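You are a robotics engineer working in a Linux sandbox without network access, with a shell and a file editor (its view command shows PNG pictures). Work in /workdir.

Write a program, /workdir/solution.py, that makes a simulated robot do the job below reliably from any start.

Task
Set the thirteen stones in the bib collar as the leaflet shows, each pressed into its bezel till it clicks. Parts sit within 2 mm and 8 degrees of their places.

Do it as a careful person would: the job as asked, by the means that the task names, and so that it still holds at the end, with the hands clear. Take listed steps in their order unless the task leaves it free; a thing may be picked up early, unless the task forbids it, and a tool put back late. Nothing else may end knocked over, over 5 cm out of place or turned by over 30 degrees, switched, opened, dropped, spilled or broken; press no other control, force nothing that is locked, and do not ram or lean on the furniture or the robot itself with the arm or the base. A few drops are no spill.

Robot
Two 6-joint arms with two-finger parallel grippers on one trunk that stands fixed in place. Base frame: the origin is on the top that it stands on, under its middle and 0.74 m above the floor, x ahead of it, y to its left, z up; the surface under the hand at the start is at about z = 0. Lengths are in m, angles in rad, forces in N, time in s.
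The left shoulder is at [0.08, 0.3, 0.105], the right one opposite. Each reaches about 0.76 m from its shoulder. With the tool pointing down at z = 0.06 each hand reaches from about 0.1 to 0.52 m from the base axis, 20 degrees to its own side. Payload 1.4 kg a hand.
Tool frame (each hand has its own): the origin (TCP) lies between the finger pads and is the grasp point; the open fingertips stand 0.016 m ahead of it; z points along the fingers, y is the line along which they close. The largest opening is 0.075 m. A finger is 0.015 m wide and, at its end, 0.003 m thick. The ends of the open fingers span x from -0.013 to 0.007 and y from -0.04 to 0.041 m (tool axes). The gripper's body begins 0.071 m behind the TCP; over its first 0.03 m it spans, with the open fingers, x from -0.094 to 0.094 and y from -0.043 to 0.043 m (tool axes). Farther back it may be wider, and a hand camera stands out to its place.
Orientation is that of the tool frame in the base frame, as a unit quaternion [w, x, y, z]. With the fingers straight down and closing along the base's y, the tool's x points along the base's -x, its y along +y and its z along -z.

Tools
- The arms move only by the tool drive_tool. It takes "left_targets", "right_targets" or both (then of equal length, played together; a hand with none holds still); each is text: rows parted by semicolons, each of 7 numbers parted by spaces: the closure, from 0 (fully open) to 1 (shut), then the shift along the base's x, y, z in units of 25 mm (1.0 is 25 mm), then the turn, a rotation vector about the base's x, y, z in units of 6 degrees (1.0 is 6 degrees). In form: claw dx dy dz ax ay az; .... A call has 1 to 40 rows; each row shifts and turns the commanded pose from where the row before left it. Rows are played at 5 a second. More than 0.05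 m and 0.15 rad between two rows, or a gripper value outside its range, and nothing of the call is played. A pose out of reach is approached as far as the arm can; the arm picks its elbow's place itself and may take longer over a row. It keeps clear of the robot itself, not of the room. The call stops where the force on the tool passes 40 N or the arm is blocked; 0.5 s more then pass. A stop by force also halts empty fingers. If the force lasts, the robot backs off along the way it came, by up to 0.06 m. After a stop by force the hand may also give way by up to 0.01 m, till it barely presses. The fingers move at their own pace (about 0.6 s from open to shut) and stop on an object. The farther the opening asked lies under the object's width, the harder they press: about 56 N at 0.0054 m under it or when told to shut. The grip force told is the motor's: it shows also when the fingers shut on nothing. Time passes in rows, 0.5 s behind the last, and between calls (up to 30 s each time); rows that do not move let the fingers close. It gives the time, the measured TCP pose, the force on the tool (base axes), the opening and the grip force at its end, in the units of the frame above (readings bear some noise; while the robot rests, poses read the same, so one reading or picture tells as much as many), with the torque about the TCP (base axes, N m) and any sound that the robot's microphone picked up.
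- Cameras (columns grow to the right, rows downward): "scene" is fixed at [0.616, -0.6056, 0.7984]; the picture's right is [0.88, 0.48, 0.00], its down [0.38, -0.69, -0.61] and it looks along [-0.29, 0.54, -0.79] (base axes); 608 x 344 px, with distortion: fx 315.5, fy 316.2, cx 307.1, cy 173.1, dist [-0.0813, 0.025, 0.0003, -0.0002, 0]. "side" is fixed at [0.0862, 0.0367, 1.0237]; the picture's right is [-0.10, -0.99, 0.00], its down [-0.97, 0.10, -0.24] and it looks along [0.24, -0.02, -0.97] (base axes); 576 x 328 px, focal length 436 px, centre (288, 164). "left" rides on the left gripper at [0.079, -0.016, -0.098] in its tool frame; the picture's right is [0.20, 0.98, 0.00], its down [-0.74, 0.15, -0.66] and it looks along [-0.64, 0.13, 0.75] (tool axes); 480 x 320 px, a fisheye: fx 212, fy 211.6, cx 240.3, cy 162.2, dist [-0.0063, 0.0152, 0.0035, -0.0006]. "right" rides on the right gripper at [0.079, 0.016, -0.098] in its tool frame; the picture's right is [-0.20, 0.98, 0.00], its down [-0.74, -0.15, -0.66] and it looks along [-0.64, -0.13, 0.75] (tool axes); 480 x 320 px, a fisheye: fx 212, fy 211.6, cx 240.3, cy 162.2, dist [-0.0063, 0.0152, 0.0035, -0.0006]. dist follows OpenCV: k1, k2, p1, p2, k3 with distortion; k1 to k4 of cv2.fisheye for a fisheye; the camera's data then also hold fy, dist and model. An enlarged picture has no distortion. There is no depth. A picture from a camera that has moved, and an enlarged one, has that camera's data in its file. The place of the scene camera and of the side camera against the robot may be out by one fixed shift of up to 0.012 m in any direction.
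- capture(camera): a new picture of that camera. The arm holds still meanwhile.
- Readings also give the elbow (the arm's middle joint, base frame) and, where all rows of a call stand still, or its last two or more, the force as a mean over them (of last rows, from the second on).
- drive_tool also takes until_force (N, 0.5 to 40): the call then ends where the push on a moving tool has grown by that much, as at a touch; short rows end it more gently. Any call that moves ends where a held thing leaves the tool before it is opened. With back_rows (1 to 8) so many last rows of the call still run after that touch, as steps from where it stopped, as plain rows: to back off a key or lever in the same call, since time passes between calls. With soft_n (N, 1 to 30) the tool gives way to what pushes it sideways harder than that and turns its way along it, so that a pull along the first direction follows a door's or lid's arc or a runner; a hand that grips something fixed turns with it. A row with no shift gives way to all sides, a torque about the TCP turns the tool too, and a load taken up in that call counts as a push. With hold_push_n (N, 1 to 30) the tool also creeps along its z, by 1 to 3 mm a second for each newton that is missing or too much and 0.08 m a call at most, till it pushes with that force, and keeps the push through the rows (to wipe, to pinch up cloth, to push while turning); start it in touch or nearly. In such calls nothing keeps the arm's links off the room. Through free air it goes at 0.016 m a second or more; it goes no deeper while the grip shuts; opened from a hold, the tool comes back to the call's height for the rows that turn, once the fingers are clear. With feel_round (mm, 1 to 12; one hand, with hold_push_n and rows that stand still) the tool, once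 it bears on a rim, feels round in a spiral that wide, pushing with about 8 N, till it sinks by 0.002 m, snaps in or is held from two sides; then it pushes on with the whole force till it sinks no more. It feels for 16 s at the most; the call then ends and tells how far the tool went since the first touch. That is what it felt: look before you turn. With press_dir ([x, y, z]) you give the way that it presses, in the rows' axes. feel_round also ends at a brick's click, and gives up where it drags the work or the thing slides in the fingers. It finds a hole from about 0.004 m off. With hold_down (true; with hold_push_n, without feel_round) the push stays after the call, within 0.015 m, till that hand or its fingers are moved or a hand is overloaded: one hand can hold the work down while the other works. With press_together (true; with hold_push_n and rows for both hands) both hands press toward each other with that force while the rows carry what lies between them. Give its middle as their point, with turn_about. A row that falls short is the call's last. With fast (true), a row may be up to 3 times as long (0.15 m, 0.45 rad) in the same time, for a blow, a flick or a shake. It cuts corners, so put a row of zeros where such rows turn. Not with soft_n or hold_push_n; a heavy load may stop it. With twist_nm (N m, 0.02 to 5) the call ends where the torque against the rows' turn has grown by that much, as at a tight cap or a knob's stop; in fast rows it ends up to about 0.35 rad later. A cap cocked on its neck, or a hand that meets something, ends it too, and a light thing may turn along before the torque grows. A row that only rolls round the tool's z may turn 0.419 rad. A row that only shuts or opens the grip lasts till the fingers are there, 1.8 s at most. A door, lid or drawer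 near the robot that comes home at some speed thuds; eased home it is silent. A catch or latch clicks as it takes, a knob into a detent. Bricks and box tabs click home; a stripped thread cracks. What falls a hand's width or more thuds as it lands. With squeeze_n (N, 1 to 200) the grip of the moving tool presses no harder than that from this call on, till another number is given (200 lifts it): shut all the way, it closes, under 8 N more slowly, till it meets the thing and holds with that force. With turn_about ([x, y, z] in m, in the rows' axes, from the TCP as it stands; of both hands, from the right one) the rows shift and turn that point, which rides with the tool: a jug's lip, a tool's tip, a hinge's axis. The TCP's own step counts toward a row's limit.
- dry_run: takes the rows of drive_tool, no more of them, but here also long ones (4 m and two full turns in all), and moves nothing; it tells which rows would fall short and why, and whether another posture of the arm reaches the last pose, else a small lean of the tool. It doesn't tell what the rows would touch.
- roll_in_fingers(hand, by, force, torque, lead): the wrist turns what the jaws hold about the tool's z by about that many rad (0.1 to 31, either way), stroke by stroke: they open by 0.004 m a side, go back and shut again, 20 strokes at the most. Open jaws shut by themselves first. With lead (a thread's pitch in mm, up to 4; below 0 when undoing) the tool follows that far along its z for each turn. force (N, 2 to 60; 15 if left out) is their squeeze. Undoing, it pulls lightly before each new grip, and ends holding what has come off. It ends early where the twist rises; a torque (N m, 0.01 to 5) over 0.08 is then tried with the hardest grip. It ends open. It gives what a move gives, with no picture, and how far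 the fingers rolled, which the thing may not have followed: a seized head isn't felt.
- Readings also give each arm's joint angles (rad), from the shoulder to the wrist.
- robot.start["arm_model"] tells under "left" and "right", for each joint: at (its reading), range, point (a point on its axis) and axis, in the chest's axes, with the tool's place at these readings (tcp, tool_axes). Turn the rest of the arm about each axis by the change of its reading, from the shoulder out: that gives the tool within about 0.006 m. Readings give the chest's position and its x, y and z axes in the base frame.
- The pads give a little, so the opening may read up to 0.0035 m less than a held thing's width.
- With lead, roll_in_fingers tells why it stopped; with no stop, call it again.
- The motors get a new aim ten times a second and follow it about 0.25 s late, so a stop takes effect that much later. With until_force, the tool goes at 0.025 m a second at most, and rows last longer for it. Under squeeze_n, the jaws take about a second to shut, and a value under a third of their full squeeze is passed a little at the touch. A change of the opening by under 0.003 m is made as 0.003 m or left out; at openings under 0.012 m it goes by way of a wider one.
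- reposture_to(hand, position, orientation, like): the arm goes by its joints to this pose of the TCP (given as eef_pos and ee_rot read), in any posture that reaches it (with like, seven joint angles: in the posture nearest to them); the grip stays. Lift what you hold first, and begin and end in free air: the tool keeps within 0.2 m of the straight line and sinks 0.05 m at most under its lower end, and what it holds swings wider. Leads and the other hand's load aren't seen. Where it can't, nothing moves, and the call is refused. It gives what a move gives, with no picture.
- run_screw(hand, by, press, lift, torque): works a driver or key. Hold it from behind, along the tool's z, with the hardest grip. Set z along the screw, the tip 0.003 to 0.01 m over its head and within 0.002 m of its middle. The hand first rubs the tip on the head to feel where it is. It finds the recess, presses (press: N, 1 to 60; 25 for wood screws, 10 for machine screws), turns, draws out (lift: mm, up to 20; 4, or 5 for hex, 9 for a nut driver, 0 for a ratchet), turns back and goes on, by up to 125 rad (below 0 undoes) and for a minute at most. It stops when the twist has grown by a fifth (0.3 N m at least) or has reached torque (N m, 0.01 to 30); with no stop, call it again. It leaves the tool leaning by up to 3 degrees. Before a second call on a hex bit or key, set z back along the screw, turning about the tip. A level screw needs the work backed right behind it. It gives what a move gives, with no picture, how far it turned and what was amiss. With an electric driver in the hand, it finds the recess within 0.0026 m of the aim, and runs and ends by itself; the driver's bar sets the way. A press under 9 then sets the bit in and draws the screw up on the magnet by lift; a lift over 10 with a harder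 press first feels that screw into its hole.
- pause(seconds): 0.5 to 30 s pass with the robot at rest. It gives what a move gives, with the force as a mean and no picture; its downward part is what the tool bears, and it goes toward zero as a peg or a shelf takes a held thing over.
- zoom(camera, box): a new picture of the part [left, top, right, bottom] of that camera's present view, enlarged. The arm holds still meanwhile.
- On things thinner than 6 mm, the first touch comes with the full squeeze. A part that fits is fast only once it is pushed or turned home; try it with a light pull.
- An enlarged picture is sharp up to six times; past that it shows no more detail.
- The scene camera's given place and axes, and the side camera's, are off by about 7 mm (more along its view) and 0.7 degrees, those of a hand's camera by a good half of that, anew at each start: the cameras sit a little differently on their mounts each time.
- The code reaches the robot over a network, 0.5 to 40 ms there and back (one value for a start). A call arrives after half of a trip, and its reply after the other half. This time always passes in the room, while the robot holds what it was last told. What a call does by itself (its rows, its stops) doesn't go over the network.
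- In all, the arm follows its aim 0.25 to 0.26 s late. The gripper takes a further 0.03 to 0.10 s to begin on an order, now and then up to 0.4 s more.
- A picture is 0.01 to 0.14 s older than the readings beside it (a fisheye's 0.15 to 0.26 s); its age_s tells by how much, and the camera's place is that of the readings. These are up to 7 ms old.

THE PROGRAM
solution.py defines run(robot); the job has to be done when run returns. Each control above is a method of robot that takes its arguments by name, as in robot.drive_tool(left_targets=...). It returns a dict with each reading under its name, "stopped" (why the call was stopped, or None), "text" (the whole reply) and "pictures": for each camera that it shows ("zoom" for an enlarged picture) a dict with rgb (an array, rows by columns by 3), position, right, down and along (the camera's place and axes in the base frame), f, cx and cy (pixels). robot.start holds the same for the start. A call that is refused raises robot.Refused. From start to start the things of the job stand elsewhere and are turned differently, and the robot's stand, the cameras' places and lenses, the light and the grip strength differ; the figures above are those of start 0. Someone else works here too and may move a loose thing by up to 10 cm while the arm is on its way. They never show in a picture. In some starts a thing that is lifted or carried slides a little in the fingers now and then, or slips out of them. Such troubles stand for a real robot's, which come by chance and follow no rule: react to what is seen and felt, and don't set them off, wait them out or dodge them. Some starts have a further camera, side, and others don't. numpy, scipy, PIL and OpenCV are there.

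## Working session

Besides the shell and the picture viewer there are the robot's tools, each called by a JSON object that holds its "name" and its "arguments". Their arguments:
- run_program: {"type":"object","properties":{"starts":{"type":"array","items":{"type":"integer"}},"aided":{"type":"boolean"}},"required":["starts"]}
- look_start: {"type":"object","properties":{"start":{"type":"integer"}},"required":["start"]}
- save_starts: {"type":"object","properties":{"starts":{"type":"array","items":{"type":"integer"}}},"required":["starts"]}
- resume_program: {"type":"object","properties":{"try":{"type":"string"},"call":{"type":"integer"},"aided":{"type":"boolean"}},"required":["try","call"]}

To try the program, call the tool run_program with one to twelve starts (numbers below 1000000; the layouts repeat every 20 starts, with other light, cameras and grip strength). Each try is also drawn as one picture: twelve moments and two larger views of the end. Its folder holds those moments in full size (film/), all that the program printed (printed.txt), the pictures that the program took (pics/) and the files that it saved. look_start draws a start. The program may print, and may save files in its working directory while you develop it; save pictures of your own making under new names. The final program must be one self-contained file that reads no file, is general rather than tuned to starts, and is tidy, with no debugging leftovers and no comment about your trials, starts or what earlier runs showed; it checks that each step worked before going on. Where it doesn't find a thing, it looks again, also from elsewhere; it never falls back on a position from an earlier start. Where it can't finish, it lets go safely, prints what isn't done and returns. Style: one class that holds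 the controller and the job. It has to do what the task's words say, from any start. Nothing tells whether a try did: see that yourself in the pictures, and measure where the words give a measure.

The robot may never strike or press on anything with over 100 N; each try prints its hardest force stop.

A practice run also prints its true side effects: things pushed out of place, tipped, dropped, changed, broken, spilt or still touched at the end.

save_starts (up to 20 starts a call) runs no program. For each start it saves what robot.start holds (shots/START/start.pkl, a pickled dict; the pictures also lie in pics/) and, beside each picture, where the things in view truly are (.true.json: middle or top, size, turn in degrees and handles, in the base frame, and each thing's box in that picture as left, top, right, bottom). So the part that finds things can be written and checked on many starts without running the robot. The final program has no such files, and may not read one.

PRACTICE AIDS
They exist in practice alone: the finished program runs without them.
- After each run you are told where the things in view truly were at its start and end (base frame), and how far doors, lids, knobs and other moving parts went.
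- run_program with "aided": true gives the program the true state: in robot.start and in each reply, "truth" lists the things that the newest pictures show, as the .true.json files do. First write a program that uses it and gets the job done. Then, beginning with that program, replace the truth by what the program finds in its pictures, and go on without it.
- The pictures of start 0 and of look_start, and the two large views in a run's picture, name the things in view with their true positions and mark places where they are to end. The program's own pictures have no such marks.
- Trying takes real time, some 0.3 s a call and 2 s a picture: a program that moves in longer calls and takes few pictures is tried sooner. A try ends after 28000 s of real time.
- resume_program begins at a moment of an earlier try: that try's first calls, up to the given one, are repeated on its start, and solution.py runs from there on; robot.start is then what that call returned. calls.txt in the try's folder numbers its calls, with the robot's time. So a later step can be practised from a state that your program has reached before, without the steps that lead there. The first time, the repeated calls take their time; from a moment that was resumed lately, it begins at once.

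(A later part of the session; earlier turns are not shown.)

```bash
cd /workdir; cat src/10_head.py src/20_parts.py src/25_arm.py
```

```text
"""Set the thirteen stones in the bib collar, in the order of the leaflet.

Both arms are first calibrated by their hand cameras, on their own fingertips and on the collar's
bezels. Each stone is then measured by its outline, turned face up or handed on if need be, brought
over its bezel by sight and pressed until the microphone hears it snap.
"""
import itertools
import re
from types import SimpleNamespace as Record

import cv2
import numpy as np
from numpy.linalg import inv, norm
from scipy.optimize import least_squares
from scipy.spatial.transform import Rotation

MM = 0.001
DEG = np.pi / 180
UP = np.array([0.0, 0.0, 1.0])
LEVEL = np.array([1.0, 1.0, 0.0])


# ---------------------------------------------------------------- geometry

def turn(vectors):
    vectors = np.asarray(vectors, float)
    return Rotation.from_rotvec(vectors.reshape(-1, 3)).as_matrix().reshape(vectors.shape + (3,))


def turn_about(axis, angles):
    return turn(np.multiply.outer(angles, np.eye(3)["xyz".index(axis)]))


def turn_vector(rots):
    return Rotation.from_matrix(rots.reshape(-1, 3, 3)).as_rotvec().reshape(rots.shape[:-1])


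def pose(rot=np.eye(3), pos=np.zeros(3)):
    rot, pos = np.asarray(rot, float), np.asarray(pos, float)
    result = np.zeros(np.broadcast_shapes(rot.shape[:-2], pos.shape[:-1]) + (4, 4))
    result[..., :3, :3], result[..., :3, 3], result[..., 3, 3] = rot, pos, 1
    return result


def rot_of(frames):
    return frames[..., :3, :3]


def pos_of(frames):
    return frames[..., :3, 3]


def yaw_of(frames):
    return np.arctan2(frames[..., 1, 0], frames[..., 0, 0])


def tilt_of(frames):
    return np.arccos(np.clip(frames[..., 2, 2], -1, 1))


def placed(frames, points):
    return points @ rot_of(frames).swapaxes(-1, -2) + frames[..., None, :3, 3]


def nudged(frames, shift, twist=np.zeros(3)):
    """Frames shifted, and turned about their own origins, along the outer axes."""
    return pose(turn(twist) @ rot_of(frames), pos_of(frames) + shift)


def gap(a, b):
    """The shift and twist that nudge frames a onto frames b."""
    twist = turn_vector(rot_of(b) @ rot_of(a).swapaxes(-1, -2))
    return np.concatenate([pos_of(b) - pos_of(a), twist], -1)


def tool_rot(yaw, tilt):
    """Fingers down with the camera behind them; a positive tilt lowers the camera's side."""
    return turn_about("z", yaw) @ turn_about("y", np.pi - tilt)


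def unit(v):
    return v / (norm(v, axis=-1, keepdims=True) + 1e-12)


def circle(angles):
    return np.stack([np.cos(angles), np.sin(angles)], -1)


def lifted(points, z):
    return np.c_[points, np.broadcast_to(z, len(points))]


def eased(count):
    return 0.5 - 0.5 * np.cos(np.arange(1, count + 1) * np.pi / count)


def combinations(*values):
    return [grid.ravel() for grid in np.meshgrid(*values, indexing="ij")]


def along_outline(corners, count):
    """Evenly spread points on an anticlockwise polygon and its outward normals there.

    Columns after the first two are carried along."""
    edges = np.roll(corners, -1, 0) - corners
    lengths = norm(edges[:, :2], axis=1) + 1e-12
    ends = np.cumsum(lengths)
    at = (np.arange(count) + 0.5) * ends[-1] / count
    i = np.searchsorted(ends, at)
    ways = edges[i] / lengths[i, None]
    return corners[i] + edges[i] - ways * (ends[i] - at)[:, None], np.c_[ways[:, 1], -ways[:, 0]]


def grown(corners, by):
    """An anticlockwise polygon with every side moved outward."""
    ways = unit(np.roll(corners, -1, 0) - corners)
    after = np.c_[ways[:, 1], -ways[:, 0]]
    before = np.roll(after, 1, 0)
    return corners + by * (before + after) / (1 + (before * after).sum(1))[:, None]


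# ---------------------------------------------------------------- the parts
# Collar frame: origin on the table under the middle of the neck ring, x from the bib to the ring.

MAT_Z = 12 * MM
BEZEL_Z = 19 * MM
BEZEL_WALL = 2.1 * MM
STONE_HEIGHT = 12 * MM
SEATED_Z = 21 * MM
UNCLICKED_Z = 22 * MM

OUTLINES = {
    "round": 8 * MM * circle(np.arange(32) * np.pi / 16),
    "oval": MM * circle(np.arange(32) * np.pi / 16) * [11.5, 8.0],
    "square": MM * np.array([(8, -5.7), (8, 5.7), (5.7, 8), (-5.7, 8),
                             (-8, 5.7), (-8, -5.7), (-5.7, -8), (5.7, -8)]),
    "hexagon": 11.2 * MM * circle((30 + 60 * np.arange(6)) * DEG),
    "drop": MM * np.vstack([[(17.6, -1.2), (17.6, 1.2)], 10.5 * circle(np.linspace(57, 303, 23) * DEG)]),
}
SYMMETRY = {"round": 24, "oval": 2, "square": 4, "hexagon": 6, "drop": 1}
RADII = {shape: norm(outline, axis=1).max() for shape, outline in OUTLINES.items()}

# Log-colour of the stones and of mat and table: (red against blue, green against both).
COLOURS = {"red": (0.96, -0.45), "yellow": (1.15, 0.43), "green": (-0.33, 0.72), "teal": (-0.7, 0.45),
           "blue": (-0.82, -0.05), "purple": (-0.13, -0.66), "white": (0.04, 0.005)}
BACKGROUND = np.array([0.27, 0.035])


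def stone_body(shape):
    """A stone's corners about its middle: foot, wall, and a flat-topped crown or a dome."""
    faceted = shape in ("square", "hexagon")
    outline = grown(OUTLINES[shape], -0.22 * MM * (shape in ("round", "drop")))
    inset, chamfer = (1.3, 0.9) if faceted else (0.55, 0.55)
    crown = [(1.0, 0.56)] if faceted else circle(DEG * np.array([22, 45, 68, 87]))[:, ::-1]**0.9
    rings = [lifted(grown(outline, -inset * MM), -6 * MM), lifted(outline, (chamfer - 6) * MM)]
    return np.vstack(rings + [lifted(outline * scale, (2 + 4 * rise) * MM) for rise, scale in [(0, 1), *crown]])


BODIES = {shape: stone_body(shape) for shape in OUTLINES}


def rest_height(shape, frames):
    """How high a stone's middle stands above its lowest point."""
    return -(frames[..., 2, :3] @ BODIES[shape].T).min(-1)


def bezel(shape, colour, radius, angle):
    at = radius * MM * np.array([-np.cos(angle * DEG), np.sin(angle * DEG)])
    return Record(shape=shape, colour=colour, at=at, rim=grown(OUTLINES[shape], BEZEL_WALL) + at)


LEAFLET_STEPS = [
    [bezel("round", "teal", 82, a) for a in (-66, -22, 22, 66)],
    [bezel("round", "yellow", 82, 0)] + [bezel("round", "red", 82, a) for a in (-44, 44)],
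    [bezel("square", "blue", 113, a) for a in (-34, 34)],
    [bezel("oval", "white", 116, a) for a in (-17, 17)],
    [bezel("drop", "green", 149.4, 0), bezel("hexagon", "purple", 112, 0)],
]
BEZELS = [b for step in LEAFLET_STEPS for b in step]
for _number, _bezel in enumerate(BEZELS):
    _bezel.number = _number
SHAPES = {b.colour: b.shape for b in BEZELS}
BIB_SIDE = MM * np.array([(-14, 70), (-31, 89), (-57, 87.5), (-100, 83), (-163, 12), (-169, 0)])
BIB = np.vstack([BIB_SIDE, BIB_SIDE[-2::-1] * [1, -1], 65.5 * MM * circle(np.linspace(258, 102, 15) * DEG)])

NECK_RADIUS = 68 * MM
BIB_MIDDLE = np.array([-0.1, 0.0, BEZEL_Z])

# Board frame: origin on the table under its middle, x toward the leaflet, which leans back before a wall.
BOARD = np.array([0.15, 0.34])
BOARD_UNDER_COLLAR = pose(pos=[-0.0605, 0, 0])
LEAFLET_FOOT = 0.16
LEAFLET_SLOPE = 1.7
LEAFLET_TOP = 0.275
LEAFLET_REACH = 0.28
BACK_WALL = 0.35


# ---------------------------------------------------------------- the arms

FULL_OPENING = 75 * MM
TIP_Z = 17.3 * MM
STIFFNESS = np.array([80.0, 80.0, 80.0, 10.0, 10.0, 10.0])

# How far an arm stays behind its command: each joint's sag, each joint's friction, and a shift of the tool.
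LAG = np.r_[np.zeros(6), DEG * np.array([0.15, 0.65, 0.3, 0.22, 0.22, 0.22]), np.zeros(3)]
LAG_SPREAD = np.r_[DEG * np.array([0.05, 0.25, 0.2, 0.15, 0.05, 0.05]), 0.5 * LAG[6:12], [1.5 * MM] * 3]
LAG_NOISE = np.array([0.8 * MM, 0.8 * MM, 1.3 * MM] + [0.2 * DEG] * 3)
CALIBRATION_SPREAD = np.r_[DEG * np.array([0.5, 1.0, 1.0, 4.0, 2.5, 3.0]), [0.03] * 3,
                           DEG * np.array([0.5, 0.8, 3.0]), [0.3 * DEG] * 3, [3 * MM] * 3]


def read_pose(reply, side):
    w, x, y, z = reply[side + "_ee_rot"]
    return pose(Rotation.from_quat([x, y, z, w]).as_matrix(), reply[side + "_eef_pos"])


def new_arm(start, side):
    """An arm's chain of joints, its camera, and room for their calibration."""
    model = start["arm_model"][side]
    used = norm(model["axis"], axis=1) > 0.5
    chest = pose(np.transpose(start["chest axes"]), start["chest position"])
    tool = pose(Rotation.from_matrix(np.transpose(model["tool_axes"])).as_matrix(), model["tcp"])
    lens = as_view(start["pictures"][side])
    mount = inv(read_pose(start, side)) @ lens.pose
    points = placed(chest, np.array(model["point"])[used])
    return Record(side=side, inward=-np.sign(points[0, 1]), used=used, points=points,
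                  axes=unit(np.array(model["axis"])[used] @ rot_of(chest).T), tool=chest @ tool,
                  start=np.array(model["at"])[used], limits=np.array(model["range"])[used],
                  lens=lens, told_mount=mount, mount=mount, errors=np.zeros(18), sightings=[],
                  bias=np.zeros(3), pairs=[], command=None, aim=None, in_step=False,
                  lag=LAG, lag_doubt=np.diag(LAG_SPREAD**2), stops=np.full(6, np.inf),
                  opening=FULL_OPENING, held=None, shunned=[])


def learn_bias(arm, camera):
    """The told tool position is off by a fixed shift and the told camera is not: tell the two apart."""
    arm.pairs.append((rot_of(arm.reading), pos_of(camera) - pos_of(arm.reading) - arm.bias))
    matrix = np.vstack([np.c_[rot, -np.eye(3)] for rot, _ in arm.pairs] + [0.15 * np.eye(6)[3:]])
    solution = np.linalg.lstsq(matrix, np.hstack([shift for _, shift in arm.pairs] + [np.zeros(3)]), rcond=None)[0]
    arm.told_mount, arm.bias = pose(rot_of(arm.told_mount), solution[:3]), solution[3:]
    arm.reading = camera @ inv(arm.told_mount)


def chain(arm, joints):
    """Tool poses and Jacobians as the motors have them."""
    rots = turn(arm.axes * (joints - arm.start)[..., None])
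    links = pose(rots, arm.points - (rots @ arm.points[..., None])[..., 0])
    frame, frames = np.eye(4), []
    for i in range(6):
        frame = frame @ links[..., i, :, :]
        frames.append(frame)
    frames = np.stack(frames, -3)
    tool = frame @ arm.tool
    axes = (rot_of(frames) @ arm.axes[..., None])[..., 0]
    levers = pos_of(tool)[..., None, :] - placed(frames, arm.points[:, None])[..., 0, :]
    return tool, np.concatenate([np.cross(axes, levers), axes], -1).swapaxes(-1, -2)


def joint_lag(arm, ways):
    return arm.lag[:6] + arm.lag[6:12] * ways


def learn_lag(arm, ways):
    """Refine the arm's lag from where it came to rest in free air, its joints having last turned these ways."""
    if arm.joints[3] > 70 * DEG and arm.aim[3] - arm.joints[3] > 1.5 * DEG:
        arm.stops[3] = arm.joints[3] - 0.7 * DEG
        return
    jacobian = chain(arm, arm.joints)[1]
    terms = np.c_[jacobian, jacobian * ways, np.eye(6)[:, :3]]
    surprise = gap(arm.reading, arm.command) - terms @ arm.lag
    noise = LAG_NOISE**2 * max(1, np.mean((surprise / LAG_NOISE)**2) / 2)
    gain = arm.lag_doubt @ terms.T @ inv(terms @ arm.lag_doubt @ terms.T + np.diag(noise))
    arm.lag = arm.lag + gain @ surprise
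    arm.lag_doubt = arm.lag_doubt - gain @ terms @ arm.lag_doubt + np.diag((0.03 * LAG_SPREAD)**2)


def base_error(arm, errors):
    rot = turn(errors[9:12])
    return pose(rot, arm.points[0] - rot @ arm.points[0] + errors[6:9])


def tool_pose(arm, joints, errors=None):
    """Where the tool truly is at these joint readings."""
    errors = arm.errors if errors is None else errors
    return base_error(arm, errors) @ chain(arm, joints + errors[:6])[0] @ pose(pos=errors[15:])


def camera_mount(arm, errors=None):
    """The camera's true pose on the tool; a turn of the mount leaves the fingertips where they are seen."""
    twist = turn((arm.errors if errors is None else errors)[12:15])
    return pose(twist, TIP_Z * (UP - twist @ UP)) @ arm.mount


def solve_chain(arm, goals, joints, low, high, rounds=14):
    """Joint angles for the goals; at a joint's end the place is kept and the tool leans."""
    weights = np.array([1, 1, 1, 0.03, 0.03, 0.03])
    for _ in range(rounds):
        tool, jacobian = chain(arm, joints)
        miss, jacobian = (gap(tool, goals) * weights)[..., None], jacobian * weights[:, None]
        for _ in range(2):
            back = jacobian.swapaxes(-1, -2)
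            step = np.linalg.solve(back @ jacobian + 1e-6 * np.eye(6), back @ miss)[..., 0]
            stuck = ((joints <= low) & (step < 0)) | ((joints >= high) & (step > 0))
            jacobian = jacobian * ~stuck[..., None, :]
        joints = np.clip(joints + step * 0.5 / np.maximum(0.5, np.abs(step).max(-1, keepdims=True)), low, high)
    return joints


def joints_read(arm, told, near):
    return solve_chain(arm, told, near, -np.inf, np.inf, 4)


def joints_for(arm, goals, near=None):
    """Joint readings that truly bring the tool to the goals, and whether they reach them."""
    offsets = arm.errors[:6]
    low = arm.limits[:, 0] + np.maximum(offsets, 0) + 2.5 * DEG
    high = np.minimum(arm.limits[:, 1] + np.minimum(offsets, 0) - 2.5 * DEG, arm.stops + offsets)
    if near is None:
        outward = pos_of(goals) - arm.points[0]
        bearing = np.arctan2(outward[..., 1], outward[..., 0])
        roll = (np.arctan2(-goals[..., 0, 1], goals[..., 1, 1]) - bearing + np.pi) % (2 * np.pi) - np.pi
        near = (arm.start + np.multiply.outer(bearing * arm.axes[0, 2] - arm.start[0], np.eye(6)[0])
                + np.multiply.outer(roll * np.sign(arm.axes[5, 2]) - arm.start[5], np.eye(6)[5]))
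    ends = inv(base_error(arm, arm.errors)) @ goals @ pose(pos=-arm.errors[15:])
    joints = solve_chain(arm, ends, np.clip(near, low, high), low, high)
    miss = gap(tool_pose(arm, joints - offsets), goals)
    return joints - offsets, (norm(miss[..., :3], axis=-1) < 0.5 * MM) & (norm(miss[..., 3:], axis=-1) < 0.7 * DEG)


def upright_posture(arm, bearing, radius, height):
    """Joint readings with the fingers straight down, at a bearing toward the other arm's side."""
    place = np.r_[arm.points[0, :2] + radius * circle(bearing * arm.inward), height]
    return joints_for(arm, pose(tool_rot(bearing * arm.inward, 0.0), place))[0]


def calibrate(arm):
    """Fit the joints' zeros, the base's place and the hand's seat to sightings of the collar.

    Gives each sighting's misfit in millimetres."""
    joints, cameras = map(np.array, zip(*arm.sightings))
    tools = cameras @ inv(arm.mount)

    def misses(errors):
        seen = tool_pose(arm, joints, errors) @ camera_mount(arm, errors) @ inv(arm.mount)
        return gap(seen, tools) / ([0.7 * MM, 0.7 * MM, 0.5 * MM] + [0.17 * DEG] * 3)

    def misfit(errors):
        miss = misses(errors).ravel()
        return np.r_[miss / (1 + (miss / 3)**2)**0.25, errors / CALIBRATION_SPREAD]
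    arm.errors = least_squares(misfit, arm.errors, x_scale=CALIBRATION_SPREAD).x
    return 0.7 * norm(misses(arm.errors)[:, :3], axis=1)


def finger(z_top):
    """Corners of a finger's end up to a height, with y measured outward from its pad."""
    thickness = np.interp(z_top, [-7, 16], [6.2, 2.6])
    back = np.interp(z_top, [-7, 16], [-26, -5])
    return MM * np.array([(x, y, z) for z, t, xs in ((16, 2.6, (6, -5)), (z_top, thickness, (6.3, back)))
                          for x in xs for y in (0, t)])


def both_fingers(points, opening):
    return [(points + [0, opening / 2, 0]) * [1, side, 1] for side in (1, -1)]


def hand_underside(width, play):
    """Points under the hand, its fingers taking up the room from a width to some play on either side."""
    levels = [TIP_Z / MM, 15, 12, 9, 6, 2, -2, -8, -15, -23, -30, -37, -39.5, -42, -44]
    z, across, out = combinations(levels, [0, 0.5, 1], [0, 0.5, 1])
    back = np.interp(z, [-44, -37, -23, 16], [-100, -70, -42, -5])
    thickness = np.interp(z, [-44, -7, 16], [22, 6.2, 2.6]) + play / MM
    fingers = MM * np.c_[6 + (back - 6) * across, thickness * out, np.where(z < -20, z + 3, z)]
    rail = np.transpose(combinations([-105, -45, 15], np.linspace(-55, 55, 7), [-59]))
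    camera = [(x, y, z) for x, z in ((87, -90), (98, -107)) for y in np.linspace(-35, 35, 8)]
    return np.vstack(both_fingers(fingers, width) + [MM * rail, MM * np.array(camera)])


def hand_corners(opening):
    """A few points that outline the underside of the hand."""
    finger_line = MM * np.array([(6, 3, 17.3), (-5, 3, 17.3), (-42, 12, -23), (-70, 20, -37), (-100, 22, -44)])
    body = [(x, y, z) for x, z, half in ((15, -62, 55), (-45, -62, 55), (-105, -62, 55), (-110, -130, 30),
                                         (85, -92, 30), (96, -109, 30)) for y in (-half, half)]
    return np.vstack(both_fingers(finger_line, opening) + [TIP_Z * UP, MM * np.array(body)])


def cramped(arm, tools, joints):
    """Where the hand would come too near the arm's own column, its upper arm or the robot's mast."""
    points = placed(tools, hand_corners(FULL_OPENING))[..., :2]
    nearest = np.minimum(norm(points - arm.points[0, :2], axis=-1), norm(points, axis=-1)).min(-1)
    return (nearest < 0.055) | (joints[..., 1] < -55 * DEG)


def strain(arm, places):
    """How awkward places are for an arm with its fingers straight down."""
    distances = norm(places[..., :2] - arm.points[0, :2], axis=-1)
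    return np.interp(distances, [0.1, 0.2, 0.3, 0.42, 0.46, 0.5, 1.0], [2, 0.2, 0, 0.1, 0.6, 2, 7])
```

```bash
cd /workdir; cat src/30_pics.py src/40_collar.py src/45_stone.py
```

```text
# ---------------------------------------------------------------- pictures

def as_view(picture):
    axes = np.array([picture["right"], picture["down"], picture["along"]]).T
    return Record(rgb=np.asarray(picture["rgb"], np.float32), model=picture.get("model"),
                  pose=pose(Rotation.from_matrix(axes).as_matrix(), picture["position"]),
                  focal=np.array([picture["f"], picture.get("fy", picture["f"])], float),
                  centre=np.array([picture["cx"], picture["cy"]], float),
                  dist=np.array(picture.get("dist", np.zeros(4)), float))


def posed(view, camera):
    return Record(**{**vars(view), "pose": camera})


def project(view, points):
    local = (points - pos_of(view.pose)) @ rot_of(view.pose)
    k = view.dist
    if view.model == "fisheye":
        off = np.hypot(local[..., :1], local[..., 1:2]) + 1e-12
        t = np.arctan2(off, local[..., 2:])
        flat = local[..., :2] / off * t * (1 + k[0] * t**2 + k[1] * t**4 + k[2] * t**6 + k[3] * t**8)
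    else:
        flat = local[..., :2] / np.maximum(local[..., 2:], 1e-4)
        if view.model:
            r2 = np.minimum((flat**2).sum(-1, keepdims=True), 4.0)
            flat = flat * (1 + k[0] * r2 + k[1] * r2**2)
    return flat * view.focal + view.centre


def sample(image, pixels):
    """Image values at pixel places; NaN outside the picture."""
    at = np.clip(pixels, -1e4, 1e4).astype(np.float32)
    return cv2.remap(image, at[..., 0], at[..., 1], cv2.INTER_LINEAR, borderValue=(np.nan,) * 4)


def blurred(image, sigma):
    return cv2.GaussianBlur(image, (0, 0), sigma)


def blueness(rgb):
    return np.log((rgb[..., 2] + 8) / (rgb[..., 0] + 8))


def chroma(rgb):
    red, green, blue = np.moveaxis(np.log(rgb + 8), -1, 0)
    return np.stack([(red - blue) / 2**0.5, (2 * green - red - blue) / 6**0.5], -1)


def hull_mask(shape, outlines):
    """One over the convex hull of each set of pixels, zero elsewhere."""
    mask = np.zeros(shape[:2], np.uint8)
    for pixels in outlines:
        hull = cv2.convexHull(np.round(16 * np.clip(pixels, -1e4, 1e4)).astype(np.int32))
        cv2.fillConvexPoly(mask, hull, 255, cv2.LINE_AA, 4)
    return mask.astype(np.float32) / 255


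def without(view, solids):
    """The view with NaN where these convex solids hide it."""
    hidden = hull_mask(view.rgb.shape, [project(view, points) for points in solids]) > 0
    return Record(**{**vars(view), "rgb": np.where(hidden[..., None], np.float32(np.nan), view.rgb)})


def peak_offsets(scores, places, heights):
    """Where in each row the score is best, refined on the heights, and the height there."""
    k = np.clip(scores.argmax(1), 1, len(places) - 2)
    rows = np.arange(len(scores))
    a, b, c = heights[rows, k - 1], heights[rows, k], heights[rows, k + 1]
    shift = np.clip(0.5 * (a - c) / np.minimum(a - 2 * b + c, -1e-6), -1, 1)
    return places[k] + shift * (places[1] - places[0]), b


def best_match(scores):
    """Row and column, between whole cells, of the highest score."""
    i, j = np.unravel_index(scores.argmax(), scores.shape)
    lines = scores[None, :, j], scores[None, i]
    return np.array([peak_offsets(line, np.arange(line.size), line)[0][0] for line in lines])


def plane_grid(x_range, y_range, cell, z):
    xs, ys = np.arange(*x_range, cell), np.arange(*y_range, cell)
    return np.stack([*np.meshgrid(xs, ys, indexing="ij"), np.full((len(xs), len(ys)), z)], -1)


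def painted(grid, polygons):
    """A mask over a plane grid, from (polygon, value) pairs."""
    cell = grid[1, 0, 0] - grid[0, 0, 0]
    mask = np.zeros(grid.shape[:2], np.uint8)
    for polygon, value in polygons:
        corners = np.round((polygon - grid[0, 0, :2])[:, ::-1] / cell * 16).astype(np.int32)
        cv2.fillPoly(mask, [corners], 255 * value, cv2.LINE_AA, 4)
    return mask.astype(np.float32) / 255


def plane_blueness(view, grid):
    plane = sample(blueness(blurred(view.rgb, 0.7)), project(view, grid))
    seen = np.isfinite(plane)
    if seen.sum() < 100:
        return np.zeros_like(plane)
    return np.clip(np.where(seen, plane - np.median(plane[seen]), 0), -0.5, 0.9).astype(np.float32)


def finger_cover(opening):
    """Convex solids, in the tool frame, that cover the fingers and the gripper's body with some margin."""
    stem = np.array([(x, y, z) for z, t, xs in ((-7, 6.2, (7, -26)), (-44, 24, (9, -100)), (-70, 30, (9, -100)))
                     for x in xs for y in (0, t)])
    margin = 0.7 * MM * np.transpose(combinations([-1, 1], [-1, 1], [-1, 1]))
    parts = [(part[:, None] + margin).reshape(-1, 3) for part in (finger(-7), MM * stem)]
    body = MM * np.transpose(combinations([-105, 15], [-60, 60], [-62, -75]))
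    return [solid for part in parts for solid in both_fingers(part, opening)] + [body]


def fit_fingertips(views, opening):
    """The camera's pose on the tool, from the open fingertips before several backgrounds; None if they don't show."""
    view, rgbs = views[0], np.array([blurred(v.rgb, 0.7) for v in views])
    darkness = np.percentile(blueness(rgbs) - np.log(rgbs[..., 0] + 30), 30, axis=0).astype(np.float32)
    tips = np.vstack(both_fingers(MM * np.array([[6, 1.3, 16]]), opening))
    for reach in (45, 8, 4):
        drawn = hull_mask(darkness.shape, [project(view, f) for f in both_fingers(finger(-7), opening)])
        found = project(view, tips)
        for tip in found:
            u, v = np.round(tip).astype(int)
            wide = 2 * reach + 41
            scores = cv2.matchTemplate(cv2.getRectSubPix(darkness, (wide, wide), (int(u), int(v + 10))),
                                       blurred(cv2.getRectSubPix(drawn, (41, 41), (int(u), int(v + 10))), 1.0),
                                       cv2.TM_CCOEFF_NORMED)
            if scores.max() < 0.75:
                return None
            tip += best_match(scores)[::-1] - reach
        fit = least_squares(lambda x: (project(posed(view, nudged(view.pose, x)), tips) - found).ravel(),
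                            np.zeros(3), x_scale=MM)
        view = posed(view, nudged(view.pose, fit.x))
    return view.pose if np.abs(fit.fun).max() < 4 else None


# ---------------------------------------------------------------- seeing the collar

def collar_pattern(grid, yaw=0.0):
    rot = turn_about("z", yaw)[:2, :2]
    return painted(grid, [(BIB @ rot.T, 1)] + [(b.rim @ rot.T, 0) for b in BEZELS])


def search_collar(view):
    """How well, and at what pose, the collar matches best anywhere before the robot."""
    cell = 3 * MM
    grid = plane_grid((-0.05, 0.85), (-0.6, 0.6), cell, BEZEL_Z)
    plane = plane_blueness(view, grid)
    patch = plane_grid((-0.12, 0.12), (-0.12, 0.12), cell, 0)
    blank = cv2.blur(plane**2, patch.shape[:2], anchor=(0, 0)) < 0.005
    best = (-1.0, None)
    for yaw in np.arange(-180, 180, 5) * DEG:
        rot = turn_about("z", yaw)
        middle = rot @ BIB_MIDDLE
        scores = cv2.matchTemplate(plane, blurred(collar_pattern(patch + middle, yaw), 0.7), cv2.TM_CCOEFF_NORMED)
        scores[blank[:len(scores), :scores.shape[1]]] = 0
        i, j = np.unravel_index(scores.argmax(), scores.shape)
        if scores[i, j] > best[0]:
            best = (scores[i, j], pose(rot, (grid[i, j] - patch[0, 0] - middle) * LEVEL))
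    return best


def shifted_view(view, x):
    return posed(view, nudged(view.pose, x[:3], x[3:]))


def rough_collar_fit(view, slack):
    """Correct a camera pose (collar frame) that is out by up to some centimetres."""
    cell, pad, half, near = 1 * MM, 45, 18, 9
    grid = plane_grid((-0.235, 0.055), (-0.155, 0.155), cell, BEZEL_Z)
    plane = plane_blueness(view, grid)
    pattern = blurred(collar_pattern(grid), 1.0)
    scores = cv2.matchTemplate(plane, pattern[pad:-pad, pad:-pad], cv2.TM_CCOEFF_NORMED)
    shift = np.round(best_match(scores)).astype(int) - pad
    start = np.r_[-shift * cell, 0, 0, 0, 0]
    places, pixels = [], []
    for b in BEZELS:
        i, j = np.round((b.at - grid[0, 0, :2]) / cell).astype(int)
        u, v = i + shift[0] - near, j + shift[1] - near
        window = plane[max(u - half, 0):u + half + 2 * near + 1, max(v - half, 0):v + half + 2 * near + 1]
        if window.shape != (2 * (half + near) + 1,) * 2:
            continue
        scores = cv2.matchTemplate(window, pattern[i - half:i + half + 1, j - half:j + half + 1], cv2.TM_CCOEFF_NORMED)
        if scores.max() > 0.55:
            places.append(grid[i, j])
            pixels.append(project(view, grid[u, v] + np.r_[best_match(scores) * cell, 0]))
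    if len(places) < 3:
        return shifted_view(view, start)
    places, pixels = np.array(places), np.array(pixels)
    scale = view.focal[0] * MM / norm(places - pos_of(view.pose), axis=1)[:, None]

    def misfit(x):
        miss = (project(shifted_view(view, x), places) - pixels) / scale
        return np.r_[(miss / (1 + miss**2)**0.25).ravel(), x / slack]
    return shifted_view(view, least_squares(misfit, start, x_scale=0.02).x)


def image_normals(view, points, normals):
    """Pixel places of points on a level outline, and the unit directions across it, outward."""
    pixels = project(view, points)
    ways = unit(project(view, points + 0.1 * MM * np.cross(UP, normals)) - pixels)
    across = np.c_[-ways[:, 1], ways[:, 0]]
    return pixels, across * np.sign(((project(view, points + 0.1 * MM * normals) - pixels) * across).sum(1))[:, None]


def fine_collar_fit(view, expected, slack, filled):
    """Fit a camera pose (collar frame) to the bezels' rims; gives it and the share of rim points found."""
    points, normals = map(np.vstack, zip(*(along_outline(b.rim, 36) for b in BEZELS)))
    facing = (unit(pos_of(view.pose)[:2] - points) * normals).sum(1)
    usable = ~np.repeat([b.number in filled for b in BEZELS], 36) | (facing > 0.1)
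    points, normals = lifted(points[usable], BEZEL_Z), lifted(normals[usable], 0)
    rgb = blurred(view.rgb, 0.7)
    cloth = sample(rgb, project(view, points + 3 * MM * normals)[None])[0]
    cloth = cloth[np.isfinite(cloth).all(1)]
    if len(cloth) < 30:
        return view.pose, 0.0
    ratio = np.percentile(cloth[:, :2].mean(1) / (cloth[:, 2] + 1), 35)
    gold = rgb[..., :2].mean(2) - ratio * rgb[..., 2]
    x, view = gap(expected, view.pose), posed(view, expected)
    for reach in (3.0, 1.5, 0.8, 0.5):
        now = shifted_view(view, x)
        pixels, across = image_normals(now, points, normals)
        per_mm = norm(project(now, points + MM * now.pose[:3, 0]) - pixels, axis=1)
        step = np.maximum(0.1 * per_mm, 0.5)
        span = int(np.clip(reach * np.median(per_mm / step), 3, 30))
        places = np.arange(-span - 3, span + 10)
        profile = sample(gold, pixels[:, None] + (across * step[:, None])[:, None] * places[:, None])
        inside = np.isfinite(profile).all(1)
        profile = np.nan_to_num(profile)
        drop = np.maximum(profile[:, 1:-11] - profile[:, 5:-7], 0)
        beyond = np.maximum(profile[:, 8:-4], profile[:, 12:]).clip(0)
        score = drop / (drop + 30) - 0.8 * beyond / (beyond + 30)
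        around = np.abs(np.arange(2 * span + 1) - score.argmax(1)[:, None]) <= 2
        offsets, _ = peak_offsets(np.where(around, drop, -1), places[3:-9], drop)
        good = inside & (score.max(1) > 0.15)
        if good.sum() < 25:
            return now.pose, 0.0
        targets = pixels + across * (offsets * step)[:, None]

        def misfit(y):
            miss = ((project(shifted_view(view, y), points[good]) - targets[good]) * across[good]).sum(1)
            miss = miss / (3 * reach * step[good])
            return np.r_[np.sign(miss) * np.sqrt(np.log1p(miss**2)), y / slack]
        result = least_squares(misfit, x, x_scale=0.02, max_nfev=12)
        x = result.x
    return shifted_view(view, x).pose, (np.abs(result.fun[:-6]) < 1.0).sum() / max(inside.sum(), 60)



# ---------------------------------------------------------------- seeing a stone

CLOSE_CELL = 0.15 * MM
CLOSE_SIZE = 384
VIEW_SLACK = 1 * MM
HEIGHT_SLACK = 3 * MM
SURE = 1.25
EDGE_WAYS = circle(np.arange(24) * 15 * DEG)


def close_up(view, target, colour):
    """A view straight at the target at a fixed scale, with a map of the stone's edges for each direction."""
    ahead = target - pos_of(view.pose)
    right = unit(np.cross(view.pose[:3, 1], ahead))
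    rot = np.c_[right, np.cross(unit(ahead), right), unit(ahead)]
    across = (np.arange(CLOSE_SIZE) - CLOSE_SIZE / 2) * CLOSE_CELL
    rgb = sample(view.rgb, project(view, target + across[:, None] * rot[:, 0] + across[:, None, None] * rot[:, 1]))
    return Record(rgb=rgb, pose=pose(rot, pos_of(view.pose)), focal=np.full(2, norm(ahead) / CLOSE_CELL),
                  centre=np.full(2, CLOSE_SIZE / 2), model=None, dist=None, edges=edge_maps(rgb, colour))


def edge_maps(rgb, colour):
    """From 0 to 1: a sharp edge, or one with the stone's colour behind it. NaN where nothing is seen."""
    unseen = np.isnan(rgb[..., 0])
    hidden = cv2.dilate(unseen.astype(np.uint8), np.ones((5, 5), np.uint8)) > 0
    filler = blurred(np.nan_to_num(rgb), 3) / (blurred(np.float32(~unseen), 3)[..., None] + 1e-4)
    rgb = np.where(unseen[..., None], filler, rgb)
    light = np.log(rgb.mean(2) + 15)
    tint = chroma(rgb) @ np.float32(unit(COLOURS[colour] - BACKGROUND))
    sharp_worth, tint_worth, tint_floor = (1.0, 0.6, 0.005) if colour == "white" else (0.6, 1.0, 0.025)
    cells = np.stack(np.meshgrid(*[np.arange(-10, 11)] * 2), -1)
    maps = []
    for way in EDGE_WAYS:
        out, along = cells @ way, cells @ [-way[1], way[0]]
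        kernels = [out * np.exp(-0.5 * (out / width)**2 - 0.5 * (along / 3.5)**2) for width in (0.9, 1.3, 2.4)]
        fine, middle, broad = (kernel / (kernel * out).sum() for kernel in kernels)
        across = np.uint8((np.abs(out) < 4.5) & (np.abs(along) < 0.7))

        def ridge(slope, floor):
            return slope**2 / (slope**2 + floor**2) * (slope / (cv2.dilate(slope, across) + 1e-9))**4
        sharp = np.abs(cv2.filter2D(light, -1, fine - broad))
        grain = np.median(np.r_[sharp[::4, ::4][~hidden[::4, ::4]], 0.0])
        maps.append(np.maximum(sharp_worth * ridge(sharp, 3 * grain + 0.001),
                               tint_worth * ridge(cv2.filter2D(tint, -1, -middle).clip(0), tint_floor)))
    return np.where(hidden, np.nan, maps).astype(np.float32)


def stone_edges(view, shape, stone, count):
    """Pixels along a stone's outline and its foot's rim, if that shows; their normals and their places in space."""
    corners = placed(stone, BODIES[shape])
    marks = np.c_[project(view, corners), corners]
    parts = [(marks, count)]
    if unit(pos_of(view.pose) - pos_of(stone)) @ stone[:3, 2] < -0.3:
        parts.append((marks[:len(OUTLINES[shape])], count // 2))
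    found = [along_outline(part[cv2.convexHull(np.float32(part[:, :2]), returnPoints=False)[:, 0]], n) for part, n in parts]
    marks, normals = map(np.vstack, zip(*found))
    facing = np.round(np.arctan2(normals[:, 1], normals[:, 0]) / (15 * DEG)).astype(int) % len(EDGE_WAYS)
    return marks[:, :2], normals, facing, marks[:, 2:]


def edge_profiles(close, pixels, normals, facing, places):
    at = np.clip(pixels[:, None] + normals[:, None] * places[:, None], 0, CLOSE_SIZE - 1)
    at[..., 1] += CLOSE_SIZE * facing[:, None]
    return sample(close.edges.reshape(-1, CLOSE_SIZE), at)


def foot_roughness(close, shape, stone):
    """How unevenly lit the place of a stone's flat foot is; infinite where that can't be seen."""
    inside = hull_mask(close.rgb.shape, [project(close, placed(stone, lifted(0.78 * OUTLINES[shape], -6 * MM)))]) > 0.5
    light = np.log(blurred(close.rgb.mean(2), 2) + 15)
    rows, columns = np.nonzero(inside & np.isfinite(light))
    if unit(pos_of(close.pose) - pos_of(stone)) @ stone[:3, 2] > -0.3 or len(rows) < 500:
        return np.inf
    slope, values = np.c_[rows, columns, np.ones(len(rows))], light[rows, columns]
    return np.std(values - slope @ np.linalg.lstsq(slope, values, rcond=None)[0])


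def edge_support(closes, shape, stones):
    """How well the edges in sight bear out a stone's poses, one for each view."""
    scores = []
    for close, stone in zip(closes, stones):
        pixels, normals, facing, _ = stone_edges(close, shape, stone, 72)
        scores.append(edge_profiles(close, pixels, normals, facing, np.arange(-1.5, 2, 0.5)).max(1)[:72])
    scores = np.hstack(scores)
    return np.nansum(scores) / max(np.isfinite(scores).sum(), 20)


def refine_stone(closes, shape, stone, expected, slack, reaches=(10, 6, 4, 3, 2.5)):
    """Fit a stone's pose to its edges, within a slack (6 x 6) of where it is expected.

    All views but the last may be out a little. Gives the pose as each view has it, and its support."""
    count = len(closes)
    shifts = np.zeros((count, 3))
    for reach in reaches:
        size = 3 + 3 * count
        prior = np.eye(size) / VIEW_SLACK
        prior[:6, :6] = inv(slack)
        rows, wanted = [prior], [-prior @ np.r_[gap(expected, stone), shifts[:-1].ravel()]]
        for i, close in enumerate(closes):
            now = nudged(stone, shifts[i])
            pixels, normals, facing, points = stone_edges(close, shape, now, 72)
            places = np.arange(-reach - 1, reach + 1.1, 0.5)
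            profiles = np.nan_to_num(edge_profiles(close, pixels, normals, facing, places))
            offsets, heights = peak_offsets(profiles * np.exp(-0.5 * (places / reach)**2), places, profiles)
            weights = heights / np.hypot(1, 2 * offsets / reach) / (0.2 * reach)
            rays = points - pos_of(close.pose)
            depths = rays @ close.pose[:3, 2]
            across = normals @ rot_of(close.pose)[:, :2].T
            across -= np.outer((across * rays).sum(1) / depths, close.pose[:3, 2])
            across *= (weights * close.focal[0] / depths)[:, None] / 3
            block = np.zeros((len(points), size + 3))
            block[:, :3], block[:, 3:6] = across, np.cross(points - pos_of(now), across)
            block[:, 6 + 3 * i:9 + 3 * i] = across
            rows.append(block[:, :size])
            wanted.append(weights * offsets / 3)
        step = np.linalg.lstsq(np.vstack(rows), np.hstack(wanted), rcond=None)[0]
        stone = nudged(stone, step[:3], step[3:6])
        shifts[:-1] += step[6:].reshape(-1, 3)
    stones = nudged(stone, shifts)
    return stones, edge_support(closes, shape, stones)


def resting_turns(shape):
    """Orientations to try: face up and face down in fine steps, on a side or leaning in coarse ones."""
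    full = 360 / SYMMETRY[shape]
    flat = combinations([0], [0, 180], np.arange(0, full, 15 if shape == "round" else 6))
    other = combinations(np.arange(0, 360, 18), [25, 48, 70, 90, 112, 135, 157], np.arange(0, full, 15))
    heading, tilt, spin = DEG * np.hstack([flat, other])
    return turn_about("z", heading) @ turn_about("y", tilt) @ turn_about("z", spin)


def search_outlines(close, shape, stones, reach=30, penalty=0.0):
    """For each pose, its outline's best match nearby in the view, and the ray to where that is."""
    maps = [blurred(cv2.dilate(m, np.ones((5, 5), np.uint8)), 2)[1::3, 1::3] for m in np.nan_to_num(close.edges, nan=0.25)]
    maps = np.pad(np.uint8(255 * np.array(maps)), [(0, 0), (reach, reach), (reach, reach)])
    windows = np.lib.stride_tricks.sliding_window_view(maps, (2 * reach + 1,) * 2, (1, 2))
    scores, shifts = [], []
    for stone in stones:
        pixels, _, facing, _ = stone_edges(close, shape, stone, 40)
        cells = np.clip(pixels[:40] / 3, 0, CLOSE_SIZE // 3 - 1).astype(int)
        match = windows[facing[:40], cells[:, 1], cells[:, 0]].sum(0, dtype=np.uint16) / (255 * 40) - penalty
        scores.append(match.max())
        shifts.append(np.unravel_index(match.argmax(), match.shape)[::-1])
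    moved = pos_of(stones) + 3 * CLOSE_CELL * (np.array(shifts) - reach) @ rot_of(close.pose)[:, :2].T
    return np.array(scores), unit(moved - pos_of(close.pose))


def fit_stone(closes, shape, place, floor, may_lean):
    """How well a stone that rests on a floor near a place explains the views, and its pose."""
    rots = resting_turns(shape)
    heights = floor + rest_height(shape, rots)
    stones = pose(rots, np.c_[np.tile(place[:2], (len(rots), 1)), heights])
    matches = [search_outlines(close, shape, stones) for close in closes]
    across = [np.eye(3) - rays[:, :, None] * rays[:, None] for _, rays in matches]
    pull = (VIEW_SLACK / HEIGHT_SLACK)**2 * np.outer(UP, UP)
    aims = sum(a @ pos_of(close.pose) for a, close in zip(across, closes)) + pos_of(stones) @ pull
    middles = np.linalg.solve(sum(across) + pull, aims[..., None])[..., 0]
    misses = sum(norm((a @ (middles - pos_of(close.pose))[..., None])[..., 0], axis=1) for a, close in zip(across, closes))
    scores = np.mean([s for s, _ in matches], 0) - 0.05 * (misses / (4 * MM))**2
    flat = np.abs(rots[:, 2, 2]) > 0.999
    picks = [np.where(rots[:, 2, 2] * way > 0.999, scores, -9).argmax() for way in (1, -1)]
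    for _ in range(5):
        picks.append(np.where(flat, -9, scores).argmax())
        scores[rots[:, :, 2] @ rots[picks[-1], :, 2] > 0.93] = -9
    fits = []
    for i in picks:
        lean = 0.002 if flat[i] else 0.15
        slack = np.diag([0.01, 0.01, HEIGHT_SLACK, lean, lean, 0.15])
        start = pose(rots[i], middles[i])
        stones, worth = refine_stone(closes, shape, start, start, slack)
        roughness = min(foot_roughness(close, shape, stone) for close, stone in zip(closes, stones))
        if np.isfinite(roughness):
            worth += 0.08 * np.clip(np.log2(0.022 / roughness), -1, 1)
        if not flat[i]:
            worth -= 0.03 if may_lean or tilt_of(stones[-1]) > 80 * DEG else 0.1
        worth -= 0.01 * ((stones[-1, 2, 3] - rest_height(shape, stones[-1]) - floor) / HEIGHT_SLACK)**2
        fits.append((worth, stones[-1]))
    return max(fits, key=lambda fit: fit[0])


def track_stone(close, shape, stone, slack, reach):
    """Find a stone again near a pose, within a slack (6 x 6) and a reach in the picture; gives pose and support."""
    cells = int(reach / (3 * CLOSE_CELL))
    shifts = 3 * CLOSE_CELL * np.stack(np.meshgrid(*[np.arange(-cells, cells + 1)] * 2), -1)
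    across = rot_of(close.pose)[:, :2].T @ slack[:3, :3]
    ray = search_outlines(close, shape, stone[None], cells, 0.02 * (shifts @ inv(across @ across.T) * shifts).sum(-1))[1][0]
    lens, weights = pos_of(close.pose), inv(slack[:3, :3])
    depth = (weights @ ray) @ (weights @ (pos_of(stone) - lens)) / norm(weights @ ray)**2
    stones, support = refine_stone([close], shape, pose(rot_of(stone), lens + depth * ray), stone, slack, (6, 4, 3, 2.5))
    return stones[0], support


def spot_stones(view, middle, radius):
    """Colour, place and score of patches of a stone's colour; they score over one if they stand out all round."""
    cell, ring = 1.5 * MM, 13
    span = np.array([-1, 1]) * (radius + ring * cell)
    grid = plane_grid(middle[0] + span, middle[1] + span, cell, MAT_Z)
    tint = blurred(chroma(sample(blurred(view.rgb, 1.5), project(view, grid))), 1.7)
    known = np.array(list(COLOURS.values()))
    lengths = norm(known - BACKGROUND, axis=1)
    likeness = np.nan_to_num(1 - norm(tint[..., None, :] - known, axis=-1) / np.maximum(lengths, 0.4), nan=-1)
    kinds = likeness.argmax(-1)
    steps = np.round(ring * circle(np.arange(12) * np.pi / 6)).astype(int)
    lifts = np.array([((tint - np.roll(tint, step, (0, 1))) * unit(known - BACKGROUND)[kinds]).sum(-1) for step in steps])
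    contrast = np.where(np.isfinite(lifts).sum(0) > 7, np.sort(lifts, axis=0)[1] / lengths[kinds], 0)
    scores = (likeness.max(-1) > 0.55) * (likeness.max(-1) + contrast.clip(0, 1))
    scores = blurred(np.float32(scores), 1.0)
    peaks = (scores > 0.55) & (scores == cv2.dilate(scores, np.ones((17, 17), np.uint8)))
    return [(list(COLOURS)[kinds[i, j]], grid[i, j], scores[i, j]) for i, j in np.argwhere(peaks[ring:-ring, ring:-ring]) + ring]
```

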